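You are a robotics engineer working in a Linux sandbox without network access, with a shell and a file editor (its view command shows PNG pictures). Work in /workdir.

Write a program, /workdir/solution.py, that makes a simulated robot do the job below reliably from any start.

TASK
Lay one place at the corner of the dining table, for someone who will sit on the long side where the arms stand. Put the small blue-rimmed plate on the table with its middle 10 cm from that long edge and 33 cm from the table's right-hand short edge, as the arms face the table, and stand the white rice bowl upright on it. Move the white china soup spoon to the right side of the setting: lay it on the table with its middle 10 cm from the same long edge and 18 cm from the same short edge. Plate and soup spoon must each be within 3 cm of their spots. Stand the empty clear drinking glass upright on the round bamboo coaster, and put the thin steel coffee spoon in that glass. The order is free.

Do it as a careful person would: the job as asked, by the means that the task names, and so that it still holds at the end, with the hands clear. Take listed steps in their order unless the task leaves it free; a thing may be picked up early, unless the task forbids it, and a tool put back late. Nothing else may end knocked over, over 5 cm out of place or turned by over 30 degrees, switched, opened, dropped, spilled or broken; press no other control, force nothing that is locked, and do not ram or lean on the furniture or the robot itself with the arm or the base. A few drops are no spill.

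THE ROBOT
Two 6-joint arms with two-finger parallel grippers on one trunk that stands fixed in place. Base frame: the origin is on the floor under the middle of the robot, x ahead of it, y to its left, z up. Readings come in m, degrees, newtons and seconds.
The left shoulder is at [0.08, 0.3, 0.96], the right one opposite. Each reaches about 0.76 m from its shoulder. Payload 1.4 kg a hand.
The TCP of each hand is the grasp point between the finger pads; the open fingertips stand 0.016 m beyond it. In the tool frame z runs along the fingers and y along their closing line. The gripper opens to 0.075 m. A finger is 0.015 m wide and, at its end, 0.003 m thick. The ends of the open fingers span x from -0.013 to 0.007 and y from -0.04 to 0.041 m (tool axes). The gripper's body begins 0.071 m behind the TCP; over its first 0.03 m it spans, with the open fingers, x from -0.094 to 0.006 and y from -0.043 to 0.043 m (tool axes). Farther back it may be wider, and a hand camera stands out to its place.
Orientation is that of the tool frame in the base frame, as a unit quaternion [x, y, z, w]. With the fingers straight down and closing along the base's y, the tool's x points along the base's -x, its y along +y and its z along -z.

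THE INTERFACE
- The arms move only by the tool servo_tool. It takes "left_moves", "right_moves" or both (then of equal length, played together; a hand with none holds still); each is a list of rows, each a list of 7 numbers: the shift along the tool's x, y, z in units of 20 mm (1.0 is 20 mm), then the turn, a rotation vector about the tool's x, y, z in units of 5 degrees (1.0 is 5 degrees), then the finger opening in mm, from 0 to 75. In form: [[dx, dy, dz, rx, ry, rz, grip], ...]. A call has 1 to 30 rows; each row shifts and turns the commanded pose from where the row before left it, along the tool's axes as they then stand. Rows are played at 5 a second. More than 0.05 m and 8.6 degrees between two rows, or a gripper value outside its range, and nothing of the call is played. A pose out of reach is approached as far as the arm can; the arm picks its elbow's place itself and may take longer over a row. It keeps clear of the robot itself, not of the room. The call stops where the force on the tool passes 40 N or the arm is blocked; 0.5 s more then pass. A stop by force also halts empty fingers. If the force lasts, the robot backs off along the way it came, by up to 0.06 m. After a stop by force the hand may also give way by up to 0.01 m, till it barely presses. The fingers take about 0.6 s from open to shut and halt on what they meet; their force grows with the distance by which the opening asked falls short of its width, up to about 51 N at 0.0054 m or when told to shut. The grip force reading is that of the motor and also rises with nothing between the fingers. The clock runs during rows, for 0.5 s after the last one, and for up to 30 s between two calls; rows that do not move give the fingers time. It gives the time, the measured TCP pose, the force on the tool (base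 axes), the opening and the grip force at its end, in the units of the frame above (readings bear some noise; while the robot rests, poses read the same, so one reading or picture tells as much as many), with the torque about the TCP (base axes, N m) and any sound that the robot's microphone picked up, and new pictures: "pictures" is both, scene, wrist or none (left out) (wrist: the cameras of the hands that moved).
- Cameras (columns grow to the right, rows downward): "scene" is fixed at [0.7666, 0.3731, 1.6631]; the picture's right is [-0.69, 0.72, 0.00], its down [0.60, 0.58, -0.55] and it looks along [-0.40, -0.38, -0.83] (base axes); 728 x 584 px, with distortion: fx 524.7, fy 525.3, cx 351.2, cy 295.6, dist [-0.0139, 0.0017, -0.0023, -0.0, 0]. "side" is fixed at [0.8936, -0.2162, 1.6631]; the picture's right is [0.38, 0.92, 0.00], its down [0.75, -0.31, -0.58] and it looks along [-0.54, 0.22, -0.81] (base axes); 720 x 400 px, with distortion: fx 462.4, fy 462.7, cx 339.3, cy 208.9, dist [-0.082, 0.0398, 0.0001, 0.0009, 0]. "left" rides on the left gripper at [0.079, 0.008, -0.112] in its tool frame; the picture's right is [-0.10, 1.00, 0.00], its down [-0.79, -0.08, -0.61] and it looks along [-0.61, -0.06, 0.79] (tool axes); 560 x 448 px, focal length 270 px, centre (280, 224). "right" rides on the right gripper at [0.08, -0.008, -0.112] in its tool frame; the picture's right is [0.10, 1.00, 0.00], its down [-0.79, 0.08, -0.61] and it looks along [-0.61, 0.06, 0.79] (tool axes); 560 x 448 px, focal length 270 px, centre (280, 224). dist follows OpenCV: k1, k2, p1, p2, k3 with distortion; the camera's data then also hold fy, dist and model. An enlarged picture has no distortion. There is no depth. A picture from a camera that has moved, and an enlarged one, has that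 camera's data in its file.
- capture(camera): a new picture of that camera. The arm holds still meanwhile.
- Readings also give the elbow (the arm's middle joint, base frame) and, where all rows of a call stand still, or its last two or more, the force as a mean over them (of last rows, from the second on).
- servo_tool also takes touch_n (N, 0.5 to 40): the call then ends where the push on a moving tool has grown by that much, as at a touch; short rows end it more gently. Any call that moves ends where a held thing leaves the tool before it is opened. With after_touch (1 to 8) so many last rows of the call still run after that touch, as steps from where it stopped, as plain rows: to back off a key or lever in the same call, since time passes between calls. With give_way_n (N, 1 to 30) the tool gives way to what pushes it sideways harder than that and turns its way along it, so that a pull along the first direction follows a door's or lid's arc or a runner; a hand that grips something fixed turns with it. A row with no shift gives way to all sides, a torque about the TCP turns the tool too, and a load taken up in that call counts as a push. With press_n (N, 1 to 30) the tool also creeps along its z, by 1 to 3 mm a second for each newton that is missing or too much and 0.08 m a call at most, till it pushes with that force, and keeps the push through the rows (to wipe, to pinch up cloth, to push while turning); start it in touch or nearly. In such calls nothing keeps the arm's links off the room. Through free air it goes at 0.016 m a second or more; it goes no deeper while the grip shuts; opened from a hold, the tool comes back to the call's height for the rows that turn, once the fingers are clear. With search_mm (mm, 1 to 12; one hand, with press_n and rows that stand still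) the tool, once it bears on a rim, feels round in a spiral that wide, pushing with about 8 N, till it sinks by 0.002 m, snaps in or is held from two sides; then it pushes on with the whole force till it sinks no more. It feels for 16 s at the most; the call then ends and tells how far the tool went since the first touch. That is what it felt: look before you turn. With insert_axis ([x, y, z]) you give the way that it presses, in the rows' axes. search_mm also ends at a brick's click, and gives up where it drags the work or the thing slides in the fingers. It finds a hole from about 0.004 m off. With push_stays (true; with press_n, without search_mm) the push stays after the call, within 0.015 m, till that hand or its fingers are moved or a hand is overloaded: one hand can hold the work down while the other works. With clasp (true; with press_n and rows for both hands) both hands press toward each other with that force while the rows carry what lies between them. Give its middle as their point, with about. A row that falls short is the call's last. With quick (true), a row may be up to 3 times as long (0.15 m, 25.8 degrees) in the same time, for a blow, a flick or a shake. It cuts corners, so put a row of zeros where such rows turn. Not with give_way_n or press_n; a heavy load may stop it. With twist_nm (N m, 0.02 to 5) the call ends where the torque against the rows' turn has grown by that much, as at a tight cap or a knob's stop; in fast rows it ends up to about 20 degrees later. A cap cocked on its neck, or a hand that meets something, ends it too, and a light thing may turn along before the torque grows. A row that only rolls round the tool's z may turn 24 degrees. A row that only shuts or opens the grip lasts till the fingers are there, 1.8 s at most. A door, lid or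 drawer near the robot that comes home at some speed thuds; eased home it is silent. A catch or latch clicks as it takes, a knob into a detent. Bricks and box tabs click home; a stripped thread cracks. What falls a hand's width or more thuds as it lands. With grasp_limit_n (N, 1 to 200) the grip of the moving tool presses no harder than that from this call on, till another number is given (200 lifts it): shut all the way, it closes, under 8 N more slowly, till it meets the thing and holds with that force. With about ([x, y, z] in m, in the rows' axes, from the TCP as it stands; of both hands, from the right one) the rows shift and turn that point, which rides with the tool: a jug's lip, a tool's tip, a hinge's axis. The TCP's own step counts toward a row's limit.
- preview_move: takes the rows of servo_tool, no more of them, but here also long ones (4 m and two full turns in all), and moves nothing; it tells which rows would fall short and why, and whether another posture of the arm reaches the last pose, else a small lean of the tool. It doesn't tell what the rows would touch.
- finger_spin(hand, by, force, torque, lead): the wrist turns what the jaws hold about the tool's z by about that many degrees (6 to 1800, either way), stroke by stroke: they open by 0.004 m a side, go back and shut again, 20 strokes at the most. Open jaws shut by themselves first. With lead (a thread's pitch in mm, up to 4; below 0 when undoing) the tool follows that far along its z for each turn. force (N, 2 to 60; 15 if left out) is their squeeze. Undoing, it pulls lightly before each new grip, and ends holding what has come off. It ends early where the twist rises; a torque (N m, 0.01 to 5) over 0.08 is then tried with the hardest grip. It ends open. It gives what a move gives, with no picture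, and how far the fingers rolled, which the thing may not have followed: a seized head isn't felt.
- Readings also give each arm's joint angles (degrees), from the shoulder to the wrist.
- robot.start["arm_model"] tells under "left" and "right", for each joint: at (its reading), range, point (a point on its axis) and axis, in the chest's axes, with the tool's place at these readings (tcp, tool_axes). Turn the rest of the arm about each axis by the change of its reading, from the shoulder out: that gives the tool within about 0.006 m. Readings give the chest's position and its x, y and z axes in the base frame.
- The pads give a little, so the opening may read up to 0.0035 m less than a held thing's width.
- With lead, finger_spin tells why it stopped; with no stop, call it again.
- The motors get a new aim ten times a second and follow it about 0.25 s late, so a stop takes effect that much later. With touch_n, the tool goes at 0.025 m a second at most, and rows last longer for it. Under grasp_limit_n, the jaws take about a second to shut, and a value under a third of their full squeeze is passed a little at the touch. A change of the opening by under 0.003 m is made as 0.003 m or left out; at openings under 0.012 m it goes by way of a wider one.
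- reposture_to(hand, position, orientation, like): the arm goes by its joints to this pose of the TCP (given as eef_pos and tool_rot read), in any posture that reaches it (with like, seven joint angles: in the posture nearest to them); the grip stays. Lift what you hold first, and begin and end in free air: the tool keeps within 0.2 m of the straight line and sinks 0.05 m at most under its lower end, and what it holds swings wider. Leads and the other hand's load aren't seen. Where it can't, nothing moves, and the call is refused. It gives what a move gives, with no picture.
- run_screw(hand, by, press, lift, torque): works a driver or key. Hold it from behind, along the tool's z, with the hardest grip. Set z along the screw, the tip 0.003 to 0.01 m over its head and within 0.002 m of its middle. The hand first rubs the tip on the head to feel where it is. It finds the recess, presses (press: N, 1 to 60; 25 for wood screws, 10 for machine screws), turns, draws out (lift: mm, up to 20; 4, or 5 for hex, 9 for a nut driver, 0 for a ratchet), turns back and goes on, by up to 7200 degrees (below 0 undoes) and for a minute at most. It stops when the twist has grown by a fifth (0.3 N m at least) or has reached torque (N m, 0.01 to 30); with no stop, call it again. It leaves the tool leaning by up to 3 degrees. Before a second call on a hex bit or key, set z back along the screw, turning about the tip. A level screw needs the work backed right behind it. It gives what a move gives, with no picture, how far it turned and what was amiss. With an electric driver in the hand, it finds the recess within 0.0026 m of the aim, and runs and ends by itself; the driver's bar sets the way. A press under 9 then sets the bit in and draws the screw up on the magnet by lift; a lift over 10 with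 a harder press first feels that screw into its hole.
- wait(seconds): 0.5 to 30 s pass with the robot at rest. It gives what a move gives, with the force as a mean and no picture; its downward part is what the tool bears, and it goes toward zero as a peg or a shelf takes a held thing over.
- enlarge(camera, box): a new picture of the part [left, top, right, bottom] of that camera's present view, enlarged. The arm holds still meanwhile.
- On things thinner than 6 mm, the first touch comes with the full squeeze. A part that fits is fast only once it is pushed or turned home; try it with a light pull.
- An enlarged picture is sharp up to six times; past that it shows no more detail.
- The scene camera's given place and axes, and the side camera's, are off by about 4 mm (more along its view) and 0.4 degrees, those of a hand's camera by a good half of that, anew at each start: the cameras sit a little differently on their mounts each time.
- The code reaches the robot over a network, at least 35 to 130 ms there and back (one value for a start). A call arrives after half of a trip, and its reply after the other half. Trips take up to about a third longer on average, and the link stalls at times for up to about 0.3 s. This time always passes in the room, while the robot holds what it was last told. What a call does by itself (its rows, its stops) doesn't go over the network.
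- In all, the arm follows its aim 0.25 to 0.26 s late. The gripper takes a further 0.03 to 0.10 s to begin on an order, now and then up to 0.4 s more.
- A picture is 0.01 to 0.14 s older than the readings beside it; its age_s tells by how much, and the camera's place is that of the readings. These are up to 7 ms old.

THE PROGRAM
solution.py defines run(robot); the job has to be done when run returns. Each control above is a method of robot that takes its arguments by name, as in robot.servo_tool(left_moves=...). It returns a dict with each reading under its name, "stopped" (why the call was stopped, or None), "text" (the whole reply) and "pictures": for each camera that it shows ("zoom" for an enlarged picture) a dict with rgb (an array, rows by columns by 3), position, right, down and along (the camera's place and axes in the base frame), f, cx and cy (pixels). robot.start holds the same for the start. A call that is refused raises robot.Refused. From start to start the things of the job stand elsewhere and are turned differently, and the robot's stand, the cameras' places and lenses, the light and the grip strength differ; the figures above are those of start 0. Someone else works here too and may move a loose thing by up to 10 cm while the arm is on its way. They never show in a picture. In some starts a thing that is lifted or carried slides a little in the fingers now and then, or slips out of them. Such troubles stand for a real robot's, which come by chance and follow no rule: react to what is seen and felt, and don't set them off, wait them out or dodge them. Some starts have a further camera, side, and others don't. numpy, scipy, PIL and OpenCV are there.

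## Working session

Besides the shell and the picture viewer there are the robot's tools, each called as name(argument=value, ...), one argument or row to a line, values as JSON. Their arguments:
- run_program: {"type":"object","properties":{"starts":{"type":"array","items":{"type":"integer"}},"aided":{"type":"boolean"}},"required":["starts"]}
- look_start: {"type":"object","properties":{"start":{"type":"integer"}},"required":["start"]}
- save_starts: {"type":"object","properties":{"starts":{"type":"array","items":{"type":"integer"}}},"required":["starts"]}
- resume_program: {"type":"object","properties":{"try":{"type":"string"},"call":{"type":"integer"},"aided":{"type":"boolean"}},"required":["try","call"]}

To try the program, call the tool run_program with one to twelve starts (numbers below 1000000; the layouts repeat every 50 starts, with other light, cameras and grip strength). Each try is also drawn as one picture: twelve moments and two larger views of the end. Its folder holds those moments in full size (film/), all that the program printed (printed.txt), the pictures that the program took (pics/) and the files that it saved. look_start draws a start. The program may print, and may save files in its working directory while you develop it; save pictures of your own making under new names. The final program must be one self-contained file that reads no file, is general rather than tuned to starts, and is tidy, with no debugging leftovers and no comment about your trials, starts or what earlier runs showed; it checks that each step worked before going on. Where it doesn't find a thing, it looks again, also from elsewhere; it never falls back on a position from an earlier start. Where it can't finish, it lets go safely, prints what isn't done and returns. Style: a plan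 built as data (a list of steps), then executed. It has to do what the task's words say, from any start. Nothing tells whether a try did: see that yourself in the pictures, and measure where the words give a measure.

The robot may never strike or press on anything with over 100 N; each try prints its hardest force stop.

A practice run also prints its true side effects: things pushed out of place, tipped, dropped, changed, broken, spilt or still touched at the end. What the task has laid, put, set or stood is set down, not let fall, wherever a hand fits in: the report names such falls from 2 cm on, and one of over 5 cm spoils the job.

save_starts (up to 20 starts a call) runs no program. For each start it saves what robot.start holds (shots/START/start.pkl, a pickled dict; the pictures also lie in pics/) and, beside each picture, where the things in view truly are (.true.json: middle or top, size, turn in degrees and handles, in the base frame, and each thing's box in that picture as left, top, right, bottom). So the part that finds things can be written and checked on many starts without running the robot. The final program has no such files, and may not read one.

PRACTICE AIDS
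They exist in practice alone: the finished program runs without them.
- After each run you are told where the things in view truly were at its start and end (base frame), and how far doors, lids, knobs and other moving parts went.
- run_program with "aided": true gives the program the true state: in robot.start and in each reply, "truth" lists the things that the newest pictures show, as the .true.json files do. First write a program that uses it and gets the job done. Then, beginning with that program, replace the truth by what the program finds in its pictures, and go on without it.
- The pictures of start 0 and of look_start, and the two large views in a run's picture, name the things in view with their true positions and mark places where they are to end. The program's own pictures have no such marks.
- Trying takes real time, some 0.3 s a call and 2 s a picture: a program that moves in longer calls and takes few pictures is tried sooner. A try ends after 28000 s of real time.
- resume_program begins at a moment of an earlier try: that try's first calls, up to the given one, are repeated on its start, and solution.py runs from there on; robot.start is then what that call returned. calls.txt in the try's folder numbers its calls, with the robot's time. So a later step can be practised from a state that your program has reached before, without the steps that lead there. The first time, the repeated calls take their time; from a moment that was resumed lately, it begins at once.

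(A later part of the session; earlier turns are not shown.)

run_program(
  starts=[39,2003,3005,4009,5011,6014,7018,8022,9025,10031,11037,12001],
  aided=true,
)

```text
start 39: the program ran to its end; ended at 268 s after 232 calls; force stops 0; side effects: none; picture: runs/021_start39/film.png
truly, at the start (base frame, m): small plate middle [0.515, 0.265, 0.771], turned -89.0 degrees; dining table top [0.495, 0.62, 0.76], turned 0.0 degrees; child rice bowl middle [0.594, -0.216, 0.788], turned 78.0 degrees; china spoon middle [0.438, -0.032, 0.769], turned 90.0 degrees; juice glass middle [0.493, -0.344, 0.803], turned 110.0 degrees; bamboo coaster middle [0.6, -0.02, 0.763], turned 0.0 degrees; coffee spoon middle [0.379, -0.076, 0.765], turned -84.0 degrees; mangosteen middle [0.71, -0.29, 0.782], turned 0.0 degrees; guava middle [0.71, -0.18, 0.793], turned 0.0 degrees; filled dough ball middle [0.715, 0.17, 0.78], turned 0.0 degrees; stone mortar middle [0.75, 0.33, 0.796], turned 0.0 degrees; tea cup middle [0.685, -0.04, 0.783], turned 80.0 degrees; tea cup middle [0.685, 0.03, 0.783], turned 0.0 degrees; gas lock lever middle [0.766, 0.534, 0.853], turned to 90.0 degrees (shut 0.0, open 90.0)
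truly, at the end (base frame, m): small plate middle [0.462, -0.051, 0.771], turned -106.0 degrees; dining table top [0.495, 0.62, 0.76], turned 0.0 degrees; child rice bowl middle [0.463, -0.046, 0.796], turned 99.0 degrees; china spoon middle [0.459, -0.2, 0.769], turned 0.0 degrees; juice glass middle [0.598, -0.021, 0.809], turned 140.0 degrees; bamboo coaster middle [0.6, -0.02, 0.763], turned 0.0 degrees; coffee spoon middle [0.615, -0.015, 0.834], turned -157.0 degrees
truly, parts that move: gas lock lever turns from 0 (shut) to 90 (open) degrees: 90 at the start, 90 to 90 on the way, 90 at the end; scale needle turns from 0 (shut) to 360 (open) degrees: 0.2 at the start, 0.2 to 0.2 on the way, 0.2 at the end; scale pan slides from -2 (shut) to 22 (open) mm: 0 at the start, 0 to 0 on the way, 0 at the end
[60] the coffee spoon is no longer in its place
[232] The place is laid.

start 2003: the program ran to its end; ended at 250 s after 216 calls; force stops 0; side effects: none; picture: runs/021_start2003/film.png
truly, at the start (base frame, m): small plate middle [0.57, 0.22, 0.771], turned 0.0 degrees; dining table top [0.495, 0.67, 0.76], turned 0.0 degrees; child rice bowl middle [0.586, -0.182, 0.788], turned 154.0 degrees; china spoon middle [0.407, 0.211, 0.769], turned 90.0 degrees; juice glass middle [0.423, -0.21, 0.803], turned 169.0 degrees; bamboo coaster middle [0.6, 0.03, 0.763], turned 0.0 degrees; coffee spoon middle [0.461, -0.017, 0.765], turned 73.0 degrees; mangosteen middle [0.71, -0.24, 0.782], turned 0.0 degrees; filled dough ball middle [0.715, 0.22, 0.78], turned 0.0 degrees; guava middle [0.71, -0.13, 0.793], turned 0.0 degrees; stone mortar middle [0.75, 0.38, 0.796], turned 0.0 degrees; tea cup middle [0.685, 0.08, 0.783],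 turned 0.0 degrees; tea cup middle [0.685, 0.01, 0.783], turned 80.0 degrees; tea cup middle [0.753, 0.08, 0.783], turned 40.0 degrees
truly, at the end (base frame, m): small plate middle [0.461, 0.0, 0.771], turned -30.0 degrees; dining table top [0.495, 0.67, 0.76], turned 0.0 degrees; child rice bowl middle [0.457, 0.0, 0.796], turned -176.0 degrees; china spoon middle [0.456, -0.149, 0.769], turned 0.0 degrees; juice glass middle [0.6, 0.027, 0.809], turned -167.0 degrees; bamboo coaster middle [0.6, 0.03, 0.763], turned 0.0 degrees; coffee spoon middle [0.619, 0.024, 0.835], turned 178.0 degrees
truly, parts that move: scale needle turns from 0 (shut) to 360 (open) degrees: 0.2 at the start, 0.2 to 0.2 on the way, 0.2 at the end; scale pan slides from -2 (shut) to 22 (open) mm: 0 at the start, 0 to 0 on the way, 0 at the end; table gas stove knob turns from 0 (shut) to 150 (open) degrees: 0 at the start, 0 to 0 on the way, 0 at the end
[216] The place is laid.

start 3005: the program ran to its end; ended at 267 s after 220 calls; force stops 0; side effects: none; picture: runs/021_start3005/film.png
truly, at the start (base frame, m): small plate middle [0.618, 0.212, 0.771], turned -178.0 degrees; dining table top [0.545, 0.67, 0.76], turned 0.0 degrees; child rice bowl middle [0.632, -0.15, 0.788], turned 0.0 degrees; china spoon middle [0.451, 0.18, 0.769], turned 90.0 degrees; juice glass middle [0.648, -0.294, 0.803], turned -114.0 degrees; bamboo coaster middle [0.65, 0.03, 0.763], turned 0.0 degrees; coffee spoon middle [0.458, -0.162, 0.765], turned 72.0 degrees; mangosteen middle [0.76, -0.24, 0.782], turned 0.0 degrees; filled dough ball middle [0.765, 0.22, 0.78], turned 0.0 degrees; guava middle [0.76, -0.13, 0.793], turned 0.0 degrees; tea cup middle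 [0.735, 0.08, 0.783], turned 0.0 degrees; stone mortar middle [0.8, 0.38, 0.796], turned 0.0 degrees
truly, at the end (base frame, m): small plate middle [0.513, 0.002, 0.771], turned 160.0 degrees; dining table top [0.545, 0.67, 0.76], turned 0.0 degrees; child rice bowl middle [0.515, 0.003, 0.796], turned -8.0 degrees; china spoon middle [0.511, -0.148, 0.769], turned 13.0 degrees; juice glass middle [0.646, 0.027, 0.809], turned -85.0 degrees; bamboo coaster middle [0.65, 0.03, 0.763], turned 0.0 degrees; coffee spoon middle [0.66, 0.04, 0.835], turned -154.0 degrees
truly, parts that move: scale needle turns from 0 (shut) to 360 (open) degrees: 0.2 at the start, 0.2 to 0.2 on the way, 0.2 at the end; scale pan slides from -2 (shut) to 22 (open) mm: 0 at the start, 0 to 0 on the way, 0 at the end
[220] The place is laid.

start 4009: the program ran to its end; ended at 413 s after 342 calls; force stops 0; side effects: none; picture: runs/021_start4009/film.png
truly, at the start (base frame, m): small plate middle [0.582, 0.263, 0.771], turned 0.0 degrees; dining table top [0.545, 0.72, 0.76], turned 0.0 degrees; child rice bowl middle [0.647, -0.131, 0.788], turned 94.0 degrees; china spoon middle [0.461, 0.153, 0.769], turned 90.0 degrees; juice glass middle [0.445, -0.17, 0.803], turned -116.0 degrees; bamboo coaster middle [0.65, 0.08, 0.763], turned 0.0 degrees; coffee spoon middle [0.524, 0.045, 0.765], turned 93.0 degrees; filled dough ball middle [0.765, 0.27, 0.78], turned 0.0 degrees; tea cup middle [0.735, 0.13, 0.783], turned 0.0 degrees; mangosteen middle [0.76, -0.19, 0.782], turned 0.0 degrees; tea cup middle [0.735, 0.06, 0.783], turned 80.0 degrees; guava middle [0.76, -0.08, 0.793], turned 0.0 degrees; stone mortar middle [0.8, 0.43, 0.796], turned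 0.0 degrees
truly, at the end (base frame, m): small plate middle [0.508, 0.053, 0.771], turned -7.0 degrees; dining table top [0.545, 0.72, 0.76], turned 0.0 degrees; child rice bowl middle [0.507, 0.053, 0.796], turned 120.0 degrees; china spoon middle [0.511, -0.1, 0.769], turned -29.0 degrees; juice glass middle [0.648, 0.077, 0.809], turned -92.0 degrees; bamboo coaster middle [0.65, 0.08, 0.763], turned 0.0 degrees; coffee spoon middle [0.665, 0.073, 0.834], turned 167.0 degrees
truly, parts that move: scale needle turns from 0 (shut) to 360 (open) degrees: 0.2 at the start, 0.2 to 0.2 on the way, 0.2 at the end; scale pan slides from -2 (shut) to 22 (open) mm: 0 at the start, 0 to 0 on the way, 0 at the end
[64] stopped in row 8 (right hand): the held thing left the tool; the commanded pose is now the measured one
[66] the right arm does not reach
[146] the soup spoon has been moved
[342] The place is laid.

start 5011: the program ran to its end; ended at 247 s after 220 calls; force stops 0; side effects: none; picture: runs/021_start5011/film.png
truly, at the start (base frame, m): small plate middle [0.62, 0.22, 0.771], turned 0.0 degrees; dining table top [0.545, 0.67, 0.76], turned 0.0 degrees; child rice bowl middle [0.64, -0.225, 0.788], turned 160.0 degrees; china spoon middle [0.446, 0.192, 0.769], turned 90.0 degrees; juice glass middle [0.449, -0.289, 0.803], turned -55.0 degrees; bamboo coaster middle [0.65, 0.03, 0.763], turned 0.0 degrees; coffee spoon middle [0.472, -0.116, 0.765], turned -60.0 degrees; mangosteen middle [0.76, -0.24, 0.782], turned 0.0 degrees; filled dough ball middle [0.765, 0.22, 0.78], turned 0.0 degrees; guava middle [0.76, -0.13, 0.793], turned 0.0 degrees; tea cup middle [0.735, 0.08, 0.783], turned 0.0 degrees; stone mortar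 middle [0.8, 0.38, 0.796], turned 0.0 degrees
truly, at the end (base frame, m): small plate middle [0.514, 0.004, 0.771], turned -14.0 degrees; dining table top [0.545, 0.67, 0.76], turned 0.0 degrees; child rice bowl middle [0.513, 0.005, 0.796], turned -178.0 degrees; china spoon middle [0.512, -0.149, 0.769], turned 1.0 degrees; juice glass middle [0.648, 0.028, 0.809], turned -31.0 degrees; bamboo coaster middle [0.65, 0.03, 0.763], turned 0.0 degrees; coffee spoon middle [0.662, 0.036, 0.834], turned -148.0 degrees
truly, parts that move: scale needle turns from 0 (shut) to 360 (open) degrees: 0.2 at the start, 0.2 to 0.2 on the way, 0.2 at the end; scale pan slides from -2 (shut) to 22 (open) mm: 0 at the start, 0 to 0 on the way, 0 at the end
[220] The place is laid.

start 6014: the program ran to its end; ended at 321 s after 282 calls; force stops 0; side effects: none; picture: runs/021_start6014/film.png
truly, at the start (base frame, m): small plate middle [0.57, 0.17, 0.771], turned 0.0 degrees; dining table top [0.495, 0.62, 0.76], turned 0.0 degrees; child rice bowl middle [0.591, -0.232, 0.788], turned -85.0 degrees; china spoon middle [0.378, 0.134, 0.769], turned 90.0 degrees; juice glass middle [0.47, -0.328, 0.803], turned -21.0 degrees; bamboo coaster middle [0.6, -0.02, 0.763], turned 0.0 degrees; coffee spoon middle [0.426, -0.094, 0.765], turned 43.0 degrees; mangosteen middle [0.71, -0.29, 0.782], turned 0.0 degrees; guava middle [0.71, -0.18, 0.793], turned 0.0 degrees; filled dough ball middle [0.715, 0.17, 0.78], turned 0.0 degrees; stone mortar middle [0.75, 0.33, 0.796], turned 0.0 degrees; tea cup middle [0.685, -0.04, 0.783], turned 80.0 degrees; tea cup middle [0.685, 0.03, 0.783], turned 0.0 degrees; table gas stove knob middle [0.735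, 0.548, 0.808], turned to 0.0 degrees (shut 0.0, open 150.0); gas lock lever middle [0.766, 0.534, 0.853], turned to 90.0 degrees (shut 0.0, open 90.0)
truly, at the end (base frame, m): small plate middle [0.469, -0.057, 0.771], turned -29.0 degrees; dining table top [0.495, 0.62, 0.76], turned 0.0 degrees; child rice bowl middle [0.472, -0.056, 0.796], turned -57.0 degrees; china spoon middle [0.461, -0.199, 0.769], turned 0.0 degrees; juice glass middle [0.604, -0.023, 0.809], turned 11.0 degrees; bamboo coaster middle [0.6, -0.02, 0.763], turned 0.0 degrees; coffee spoon middle [0.622, -0.021, 0.835], turned -162.0 degrees
truly, parts that move: table gas stove knob turns from 0 (shut) to 150 (open) degrees: 0 at the start, 0 to 0 on the way, 0 at the end; gas lock lever turns from 0 (shut) to 90 (open) degrees: 90 at the start, 90 to 90 on the way, 90 at the end; scale needle turns from 0 (shut) to 360 (open) degrees: 0.2 at the start, 0.2 to 0.2 on the way, 0.2 at the end; scale pan slides from -2 (shut) to 22 (open) mm: 0 at the start, 0 to 0 on the way, 0 at the end
[282] The place is laid.

start 7018: the program ran to its end; ended at 310 s after 263 calls; force stops 0; side effects: none; picture: runs/021_start7018/film.png
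truly, at the start (base frame, m): small plate middle [0.573, 0.196, 0.771], turned -92.0 degrees; dining table top [0.495, 0.62, 0.76], turned 0.0 degrees; child rice bowl middle [0.594, -0.237, 0.788], turned -98.0 degrees; china spoon middle [0.407, 0.134, 0.769], turned 90.0 degrees; juice glass middle [0.427, -0.255, 0.803], turned 8.0 degrees; bamboo coaster middle [0.6, -0.02, 0.763], turned 0.0 degrees; coffee spoon middle [0.435, -0.133, 0.765], turned 43.0 degrees; mangosteen middle [0.71, -0.29, 0.782], turned 0.0 degrees; guava middle [0.71, -0.18, 0.793], turned 0.0 degrees; filled dough ball middle [0.715, 0.17, 0.78], turned 0.0 degrees; stone mortar middle [0.75, 0.33, 0.796], turned 0.0 degrees; tea cup middle [0.685, -0.04, 0.783], turned 80.0 degrees; tea cup middle [0.685, 0.03, 0.783], turned 0.0 degrees; gas lock lever middle [0.766, 0.534, 0.853], turned to 90.0 degrees (shut 0.0, open 90.0)
truly, at the end (base frame, m): small plate middle [0.458, -0.048, 0.771], turned -129.0 degrees; dining table top [0.495, 0.62, 0.76], turned 0.0 degrees; child rice bowl middle [0.46, -0.048, 0.796], turned -72.0 degrees; china spoon middle [0.46, -0.199, 0.769], turned 1.0 degrees; juice glass middle [0.599, -0.021, 0.809], turned 32.0 degrees; bamboo coaster middle [0.6, -0.02, 0.763], turned 0.0 degrees; coffee spoon middle [0.614, -0.018, 0.835], turned -160.0 degrees
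truly, parts that move: gas lock lever turns from 0 (shut) to 90 (open) degrees: 90 at the start, 90 to 90 on the way, 90 at the end; scale needle turns from 0 (shut) to 360 (open) degrees: 0.2 at the start, 0.2 to 0.2 on the way, 0.2 at the end; scale pan slides from -2 (shut) to 22 (open) mm: 0 at the start, 0 to 0 on the way, 0 at the end
[137] the soup spoon is no longer in its place
[263] The place is laid.

start 8022: the program ran to its end; ended at 270 s after 225 calls; force stops 0; side effects: none; picture: runs/021_start8022/film.png
truly, at the start (base frame, m): small plate middle [0.565, 0.294, 0.771], turned -90.0 degrees; dining table top [0.495, 0.72, 0.76], turned 0.0 degrees; child rice bowl middle [0.577, -0.107, 0.788], turned 11.0 degrees; china spoon middle [0.421, 0.057, 0.769], turned 90.0 degrees; juice glass middle [0.592, -0.231, 0.803], turned -19.0 degrees; bamboo coaster middle [0.6, 0.08, 0.763], turned 0.0 degrees; coffee spoon middle [0.478, -0.035, 0.765], turned -92.0 degrees; filled dough ball middle [0.715, 0.27, 0.78], turned 0.0 degrees; mangosteen middle [0.71, -0.19, 0.782], turned 0.0 degrees; tea cup middle [0.685, 0.13, 0.783], turned 0.0 degrees; stone mortar middle [0.75, 0.43, 0.796], turned 0.0 degrees; tea cup middle [0.685, 0.06, 0.783], turned 80.0 degrees; guava middle [0.71, -0.08, 0.793], turned 0.0 degrees; tea cup middle [0.753, 0.13, 0.783], turned 40.0 degrees; tea cup middle [0.753, 0.06, 0.783], turned 120.0 degrees
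truly, at the end (base frame, m): small plate middle [0.462, 0.052, 0.771], turned -84.0 degrees; dining table top [0.495, 0.72, 0.76], turned 0.0 degrees; child rice bowl middle [0.467, 0.052, 0.796], turned 26.0 degrees; china spoon middle [0.459, -0.099, 0.769], turned 25.0 degrees; juice glass middle [0.598, 0.08, 0.809], turned 4.0 degrees; bamboo coaster middle [0.6, 0.08, 0.763], turned 0.0 degrees; coffee spoon middle [0.61, 0.091, 0.834], turned -138.0 degrees
truly, parts that move: scale needle turns from 0 (shut) to 360 (open) degrees: 0.2 at the start, 0.2 to 0.2 on the way, 0.2 at the end; scale pan slides from -2 (shut) to 22 (open) mm: 0 at the start, 0 to 0 on the way, 0 at the end
[225] The place is laid.

start 9025: the program ran to its end; ended at 303 s after 253 calls; force stops 0; side effects: none; picture: runs/021_start9025/film.png
truly, at the start (base frame, m): small plate middle [0.539, 0.198, 0.771], turned -88.0 degrees; child rice bowl middle [0.58, -0.186, 0.788], turned 162.0 degrees; china spoon middle [0.416, 0.092, 0.769], turned 90.0 degrees; juice glass middle [0.441, -0.248, 0.803], turned -81.0 degrees; bamboo coaster middle [0.6, 0.03, 0.763], turned 0.0 degrees; coffee spoon middle [0.448, -0.011, 0.765], turned -7.0 degrees; mangosteen middle [0.71, -0.24, 0.782], turned 0.0 degrees; filled dough ball middle [0.715, 0.22, 0.78], turned 0.0 degrees; guava middle [0.71, -0.13, 0.793], turned 0.0 degrees; stone mortar middle [0.75, 0.38, 0.796], turned 0.0 degrees; tea cup middle [0.685, 0.08, 0.783], turned 0.0 degrees; tea cup middle [0.685, 0.01, 0.783], turned 80.0 degrees; tea cup middle [0.753, 0.08, 0.783], turned 40.0 degrees
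truly, at the end (base frame, m): small plate middle [0.459, -0.001, 0.771], turned -110.0 degrees; child rice bowl middle [0.46, 0.001, 0.796], turned -162.0 degrees; china spoon middle [0.46, -0.149, 0.769], turned 0.0 degrees; juice glass middle [0.599, 0.026, 0.809], turned -53.0 degrees; bamboo coaster middle [0.6, 0.03, 0.763], turned 0.0 degrees; coffee spoon middle [0.616, 0.024, 0.835], turned 159.0 degrees
truly, parts that move: scale needle turns from 0 (shut) to 360 (open) degrees: 0.2 at the start, 0.2 to 0.2 on the way, 0.2 at the end; scale pan slides from -2 (shut) to 22 (open) mm: 0 at the start, 0 to 0 on the way, 0 at the end
[253] The place is laid.

start 10031: the program ran to its end; ended at 306 s after 264 calls; force stops 0; side effects: none; picture: runs/021_start10031/film.png
truly, at the start (base frame, m): small plate middle [0.614, 0.257, 0.771], turned -91.0 degrees; child rice bowl middle [0.632, -0.232, 0.788], turned 179.0 degrees; china spoon middle [0.509, 0.039, 0.769], turned 90.0 degrees; juice glass middle [0.474, -0.299, 0.803], turned 90.0 degrees; bamboo coaster middle [0.65, 0.03, 0.763], turned 0.0 degrees; coffee spoon middle [0.464, -0.122, 0.764], turned 0.0 degrees; mangosteen middle [0.76, -0.24, 0.782], turned 0.0 degrees; filled dough ball middle [0.765, 0.22, 0.78], turned 0.0 degrees; guava middle [0.76, -0.13, 0.793], turned 0.0 degrees; tea cup middle [0.735, 0.08, 0.783], turned 0.0 degrees; stone mortar middle [0.8, 0.38, 0.796], turned 0.0 degrees
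truly, at the end (base frame, m): small plate middle [0.508, 0.003, 0.771], turned -121.0 degrees; child rice bowl middle [0.508, 0.002, 0.796], turned -155.0 degrees; china spoon middle [0.511, -0.149, 0.769], turned 0.0 degrees; juice glass middle [0.648, 0.036, 0.809], turned 121.0 degrees; bamboo coaster middle [0.65, 0.03, 0.763], turned 0.0 degrees; coffee spoon middle [0.662, 0.047, 0.835], turned -146.0 degrees
truly, parts that move: scale needle turns from 0 (shut) to 360 (open) degrees: 0.2 at the start, 0.2 to 0.2 on the way, 0.2 at the end; scale pan slides from -2 (shut) to 22 (open) mm: 0 at the start, 0 to 0 on the way, 0 at the end; gas lock lever turns from 0 (shut) to 90 (open) degrees: 90 at the start, 90 to 90 on the way, 90 at the end
[22] the glass is no longer in its place
[264] The place is laid.

start 11037: the program ran to its end; ended at 318 s after 277 calls; force stops 0; side effects: none; picture: runs/021_start11037/film.png
truly, at the start (base frame, m): small plate middle [0.604, 0.278, 0.771], turned 89.0 degrees; child rice bowl middle [0.606, -0.117, 0.788], turned 88.0 degrees; china spoon middle [0.473, 0.138, 0.769], turned 90.0 degrees; juice glass middle [0.599, -0.245, 0.803], turned 8.0 degrees; bamboo coaster middle [0.65, 0.08, 0.763], turned 0.0 degrees; coffee spoon middle [0.428, -0.086, 0.765], turned 82.0 degrees; filled dough ball middle [0.765, 0.27, 0.78], turned 0.0 degrees; tea cup middle [0.735, 0.13, 0.783], turned 0.0 degrees; mangosteen middle [0.76, -0.19, 0.782], turned 0.0 degrees; tea cup middle [0.735, 0.06, 0.783], turned 80.0 degrees; stone mortar middle [0.8, 0.43, 0.796], turned 0.0 degrees; guava middle [0.76, -0.08, 0.793], turned 0.0 degrees
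truly, at the end (base frame, m): small plate middle [0.507, 0.051, 0.771], turned 77.0 degrees; child rice bowl middle [0.509, 0.052, 0.796], turned 108.0 degrees; china spoon middle [0.512, -0.099, 0.769], turned 43.0 degrees; juice glass middle [0.65, 0.083, 0.809], turned 35.0 degrees; bamboo coaster middle [0.65, 0.08, 0.763], turned 0.0 degrees; coffee spoon middle [0.668, 0.083, 0.835], turned 167.0 degrees
truly, parts that move: scale needle turns from 0 (shut) to 360 (open) degrees: 0.2 at the start, 0.2 to 0.2 on the way, 0.2 at the end; scale pan slides from -2 (shut) to 22 (open) mm: 0 at the start, 0 to 0 on the way, 0 at the end
[64] the coffee spoon is no longer in its place
[277] The place is laid.

start 12001: the program ran to its end; ended at 228 s after 204 calls; force stops 0; side effects: none; picture: runs/021_start12001/film.png
truly, at the start (base frame, m): small plate middle [0.566, 0.178, 0.771], turned 89.0 degrees; dining table top [0.495, 0.62, 0.76], turned 0.0 degrees; child rice bowl middle [0.582, -0.2, 0.788], turned 0.0 degrees; china spoon middle [0.433, 0.114, 0.769], turned 90.0 degrees; juice glass middle [0.585, -0.326, 0.803], turned 48.0 degrees; bamboo coaster middle [0.6, -0.02, 0.763], turned 0.0 degrees; coffee spoon middle [0.469, -0.041, 0.765], turned 136.0 degrees; mangosteen middle [0.71, -0.29, 0.782], turned 0.0 degrees; guava middle [0.71, -0.18, 0.793], turned 0.0 degrees; filled dough ball middle [0.715, 0.17, 0.78], turned 0.0 degrees; stone mortar middle [0.75, 0.33, 0.796], turned 0.0 degrees; tea cup middle [0.685, -0.04, 0.783], turned 80.0 degrees; tea cup middle [0.685, 0.03, 0.783], turned 0.0 degrees; table gas stove knob middle [0.735, 0.548, 0.808], turned to 0.0 degrees (shut 0.0, open 150.0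); gas lock lever middle [0.766, 0.534, 0.853], turned to 90.0 degrees (shut 0.0, open 90.0)
truly, at the end (base frame, m): small plate middle [0.462, -0.05, 0.773], turned 52.0 degrees; dining table top [0.495, 0.62, 0.76], turned 0.0 degrees; child rice bowl middle [0.468, -0.05, 0.798], turned -9.0 degrees; china spoon middle [0.458, -0.199, 0.769], turned 18.0 degrees; juice glass middle [0.602, -0.013, 0.809], turned 71.0 degrees; bamboo coaster middle [0.6, -0.02, 0.763], turned 0.0 degrees; coffee spoon middle [0.48, -0.013, 0.763], turned 154.0 degrees
truly, parts that move: table gas stove knob turns from 0 (shut) to 150 (open) degrees: 0 at the start, 0 to 0 on the way, 0 at the end; gas lock lever turns from 0 (shut) to 90 (open) degrees: 90 at the start, 90 to 90 on the way, 90 at the end; scale needle turns from 0 (shut) to 360 (open) degrees: 0.2 at the start, 0.2 to 0.2 on the way, 0.2 at the end; scale pan slides from -2 (shut) to 22 (open) mm: 0 at the start, 0 to 0 on the way, 0 at the end
[75] stopped in row 7 (right hand): the held thing left the tool; the commanded pose is now the measured one
[204] The place is laid.
```

```bash
cd /workdir && python dev/rep.py 021 | sed 's/ n[0-9]//g; s/   */ /g' | cut -c1-250 | grep -v "^021_start\(39\|2003\|3005\|5011\|7018\|8022\|9025\|10031\|11037\) "; grep -E '^\[ (7[0-9]|8[0-9]|9[0-9]) ' runs/021_start12001/log.txt | cut -c1-170 | sed 's/   */ /g' | grep -v "confirm\| look " ; python dev/show.py 021_start12001 "zoom survey,look look" 3 480 
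```

```text
 [ 57 74.2] MOVED coffee spoon since 56 [ 20. -91. 0.] yaw -84.0 -83.0 tilt 0
 [ 60 74.2] PRINT the coffee spoon is no longer in its place
 [ 41 49.7] find soup spoon None true@41 [ 47. 541. 9.] yaw 90.0 tilt 0 foot 0
 [ 85 100.7] find soup spoon None true@85 [ 47. 541. 9.] yaw 90.0 tilt 0 foot 0
021_start4009 gl l w69 in(0 -1 1) t3 end(0 -3) | co r w6 in(-0 -0 0) t0 end(1 0) | co l w6 in(-1 2 2) t78 end(-135 -71) | co l w6 in(-0 0 2) t1 end(-1 -1) | co l w6 in(-0 2 2) t77 end(13 1) | so l w11 in(-0 1 -2) t0 end(1 0) | pl r w2 in(0 2 2) t3 en
 [ 31 46.2] MOVED coffee spoon since 30 [-1. 5. 0.] yaw 93.0 93.0 tilt 0
 [ 31 46.2] TRUESLIDE glass carry<put<run [16. -5.3 15.3] w 69.5 true@31 [134. 228. 45.] yaw -108.0 tilt 4 foot -1
 [ 35 48.8] TRUESLIDE glass go<follow_slide<follow_slide [-0.5 -3. 0.3] w 69.5 true@35 [133. 230. 64.] yaw -108.0 tilt 4 foot 18
 [ 35 48.8] SLIDE glass [16. -5.3 15.3] -> [-0.5 -3. 0.3] best 0.91
 [ 64 84.2] PRINT stopped in row 8 (right hand): the held thing left the tool; the commanded pose is now the measured one
 [ 66 86.7] PRINT the right arm does not reach
 [116 160.0] MOVED china spoon since 115 [-12. 92. 0.] yaw 90.0 91.0 tilt 0
 [146 182.7] PRINT the soup spoon has been moved
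021_start6014 gl r w70 in(-1 -1 1) t9 end(9 -1) | gl l w67 in(0 1 -0) t1 end(2 2) | co r w6 in(-1 0 -4) t5 end(-2 -2) | co r w6 in(-0 1 1) t79 end(12 -4) | so r w11 in(-1 1 -1) t1 end(1 0) | pl l w2 in(7 3 -3) t3 end(9 -1) | bo r w6 in(-1 2 1) t4 end
 [ 35 45.0] TRUESLIDE glass carry<put<run [27.9 0.9 7.2] w 70.5 true@35 [148. 302. 48.] yaw 0.0 tilt 12 foot -3
 [ 39 47.7] TRUESLIDE glass go<follow_slide<follow_slide [-1.1 2.3 0.6] w 70.5 true@39 [160. 307. 73.] yaw 0.0 tilt 9 foot 24
 [ 39 47.7] SLIDE glass [27.9 0.9 7.2] -> [-1.1 2.3 0.6] best 0.60
 [227 267.8] TRUESLIDE plate carry<put<run [-3.2 -0.4 7.9] w 2.4 true@227 [110. 327. 35.] yaw -29.0 tilt 3 foot 18
 [134 171.9] MOVED china spoon since 133 [ 43. -16. 0.] yaw 90.0 88.0 tilt 0
 [135 171.9] MOVED china spoon since 134 [ 8. -4. 0.] yaw 88.0 87.0 tilt 0
 [137 171.9] PRINT the soup spoon is no longer in its place
 [138 174.3] MOVED china spoon since 137 [18. -7. 0.] yaw 87.0 86.0 tilt 0
 [ 19 31.4] MOVED juice glass since 18 [-19. 64. 0.] yaw 90.0 91.0 tilt 0
 [ 22 31.4] PRINT the glass is no longer in its place
 [ 61 79.2] MOVED coffee spoon since 60 [55. 30. 0.] yaw 82.0 85.0 tilt 0
 [ 62 79.2] MOVED coffee spoon since 61 [4. 3. 0.] yaw 85.0 85.0 tilt 0
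 [ 63 79.2] MOVED coffee spoon since 62 [15. 8. 0.] yaw 85.0 84.0 tilt 0
 [ 64 79.2] PRINT the coffee spoon is no longer in its place
021_start12001 gl r w67 in(4 4 1) t2 end(6 6) | so r w11 in(4 1 4) t1 end(-1 2) | pl l w4 in(-2 1 2) t4 end(-0 4) | bo r w2 in(1 -4 -1) t4 end(7 -3) lean 0.27
 [ 31 42.8] TRUESLIDE glass carry<put<run [11.9 -0.6 14.5] w 68.6 true@31 [129. 135. 52.] yaw 52.0 tilt 1 foot 9
 [ 35 45.1] TRUESLIDE glass go<follow_slide<follow_slide [-2.2 2. 2.7] w 68.6 true@35 [130. 138. 72.] yaw 52.0 tilt 1 foot 29
 [ 35 45.1] SLIDE glass [11.9 -0.6 14.5] -> [-2.2 2. 2.7] best 0.86
 [ 75 90.2] PRINT stopped in row 7 (right hand): the held thing left the tool; the commanded pose is now the measured one
 [104 132.9] MOVED coffee spoon since 103 [ 0. -1. 11.] yaw 142.0 142.0 tilt 164
 [109 136.7] MOVED coffee spoon since 108 [ -1. -17. -12.] yaw 143.0 154.0 tilt 177
[ 70 86.5] r go<take<take at [134.5 311.2 37.7] miss [-0.3 -1.8 -3.7] [-0.1 0.3 -0.4] w 5.9 F [-0.7, -0.4, -2.4]
[ 71 87.7] r go<settle<take at [133.7 311.7 40.7] miss [-1. -1.3 -0.7] [-0.2 0.3 0.4] w 5.9 F [-0.1, -0.7, -2.0]
[ 74 87.7] firm coffee spoon [-0.8 0.9 -0.6] -> [-0.8 1. -0.5] best 1.09
[ 75 90.2] STOPPED stopped in row 7 (right hand): the held thing left the tool; the commanded pose is now the measured one
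[ 75 90.2] PRINT stopped in row 7 (right hand): the held thing left the tool; the commanded pose is now the measured one
[ 77 92.5] r grip 0.026 w 26.1 N 0.1 at [131.2 361.2 74.8]
[ 78 94.9] r go<let_go<free_hand at [121.5 356.7 115.9] miss [-1. 0. -2.9] [-0.2 0.3 0.1] w 26.1 F [-1.3, -1.5, -3.5]
[ 79 96.1] r go<park<free_hand at [121.5 357.1 131. ] miss [0. 0.3 1. ] [-0.1 0. 0.1] w 26.1 F [-1.0, -1.6, -1.2]
[ 80 100.1] r travel<park<free_hand at [-48.2 -20.3 260.6] miss [-0.5 0.8 1.4] [-0.1 -0.1 0.1] w 74.9 F [-1.2, 1.5, -3.5]
[ 83 103.0] l travel<look_from_above<survey at [ 28.7 600.1 190. ] miss [-1.3 0.1 0. ] [-0.4 0.1 -0.3] w 74.9 F [-2.5, 2.3, -0.2]
[ 85 105.4] l travel<look_from_above<survey at [ 58.1 480.1 191.4] miss [-1.9 0.1 1.4] [-0.2 0.2 -0.1] w 74.9 F [-1.2, 1.0, 0.9]
[ 87 109.0] l travel<park<look_from_above at [-48.4 783.3 258.8] miss [-0.7 2. -0.4] [-0.2 0.3 -0.2] w 74.9 F [-3.1, -1.8, -3.1]
[ 88 111.2] r travel<look_from_above<survey at [ 29.2 100.5 188.1] miss [-0.8 0.5 -1.9] [-0.1 0.3 0. ] w 74.9 F [-3.0, -0.2, -1.2]
[ 90 113.5] r travel<look_from_above<survey at [ 58.3 240.1 187.8] miss [-1.7 0.1 -2.2] [-0.2 0.1 0.2] w 74.9 F [2.8, -0.7, 2.8]
[ 92 116.9] r travel<park<look_from_above at [-48.4 -20.9 257.4] miss [-0.8 0.1 -1.8] [-0.2 0.5 0.2] w 74.9 F [-3.4, 2.4, -4.2]
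[ 94 116.9] find coffee spoon None true@94 [121. 386. 3.] yaw 142.0 tilt 177 foot -6
[ 94 116.9] leaning 0.27 heading 173 tilt 52 true@94 [121. 386. 3.] yaw 142.0 tilt 177 foot -6
[ 94 116.9] PLAN soup spoon right cost 0.6 direct q [ 46.1 62. 55.5 42. 74.9 -43. ] -> [ 15.1 28.8 118.2 6.3 90.8 -4.8]
[ 95 120.1] r grip 0.03 w 30.7 N 0.1 at [-48.9 -22.4 257.4]
[ 96 125.3] r travel<take<take at [ 71.8 477.2 65.8] miss [-1.3 -0.3 1.2] [0.1 0. 0.1] w 30.7 F [2.3, 3.0, 1.5]
```

```bash
cd /workdir && python dev/show.py 021_start12001 "84,86,89,91,94" 3 560
```

```text
(no output)
```

View /workdir/view/g.png

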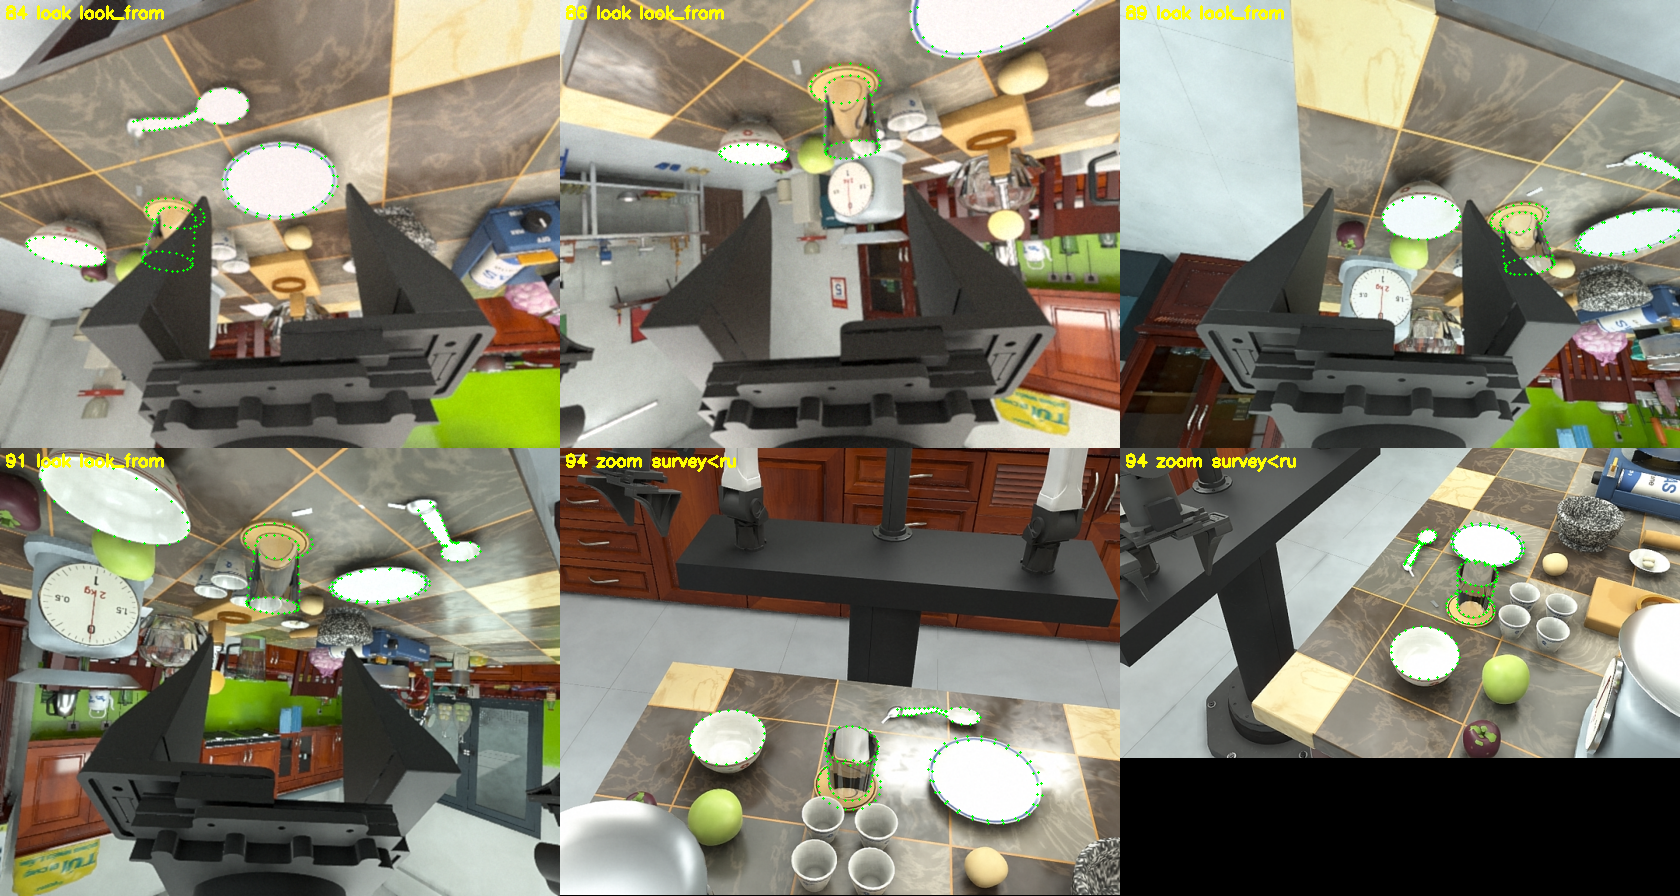

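```bash
cd /workdir && cp solution.py /tmp/sol_021.py && grep -E '^\[1(0[0-9]|1[0-9]|2[0-6]) ' runs/021_start12001/log.txt | cut -c1-130 | sed 's/   */ /g' | grep -v "confirm\| look " | tail -12; sed -n '118,128p' runs/021_start12001/calls.txt | cut -c1-100; python dev/show.py 021_start12001 "97,99,101,102,105,106" 3 560
```

```text
[108 134.3] firm soup spoon [-4.6 1.1 -1.3] -> [-4.7 1.1 -1.3] best 1.18
[109 136.7] MOVED coffee spoon since 108 [ -1. -17. -12.] yaw 143.0 154.0 tilt 177
[109 136.7] r carry<put<run at [ 75.2 398.1 43.1] miss [-1. -1.1 0.1] [-0.1 0.2 -0. ] w 11.2 F [2.8, 2.0, -1.1]
[112 136.7] firm soup spoon [-4.9 0.3 -1.6] -> [-5.3 0.3 -2.7] best 1.33
[113 140.0] r carry<put<run at [ 81.5 245.5 45.1] miss [-1.2 -0.3 1.1] [-0.1 -0.5 0.1] w 11.2 F [5.7, 2.9, -2.4]
[116 140.0] firm soup spoon [-5.6 0.6 -2.2] -> [-5.6 0.6 -2.4] best 1.39
[117 142.4] r carry<put<run at [ 85.1 174.8 46.7] miss [-0.6 -0.7 2.3] [-0.1 -0.1 -0.3] w 11.2 F [3.4, 0.5, -2.9]
[120 142.4] firm soup spoon [-5.4 1.4 -1.7] -> [-5.4 1.4 -1.7] best 1.44
[123 145.2] r go<set_down<put at [ 84. 174.9 19.4] miss [-1.6 -0.4 1.8] [-0.1 -0.2 -0.1] w 11.2 F [0.5, -0.6, 1.0]
[124 146.8] r press<set_down<put at [ 79.5 174.1 15.6] miss [7.3 2. 4.9] [ 0.7 -2. -0. ] w 11.2 F [4.3, 2.2, 3.3]
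[124 146.8] sank 4.0
[126 149.5] r grip 0.03 w 30.4 N 0.0 at [ 78.5 176.9 15.8]
118 142.5 s capture
119 142.7 s enlarge
120 142.8 s enlarge
121 143.0 s enlarge
122 143.1 s enlarge
123 145.2 s servo_tool
124 146.8 s servo_tool
125 148.3 s servo_tool
126 149.5 s servo_tool
127 151.9 s servo_tool
128 153.7 s servo_tool
```

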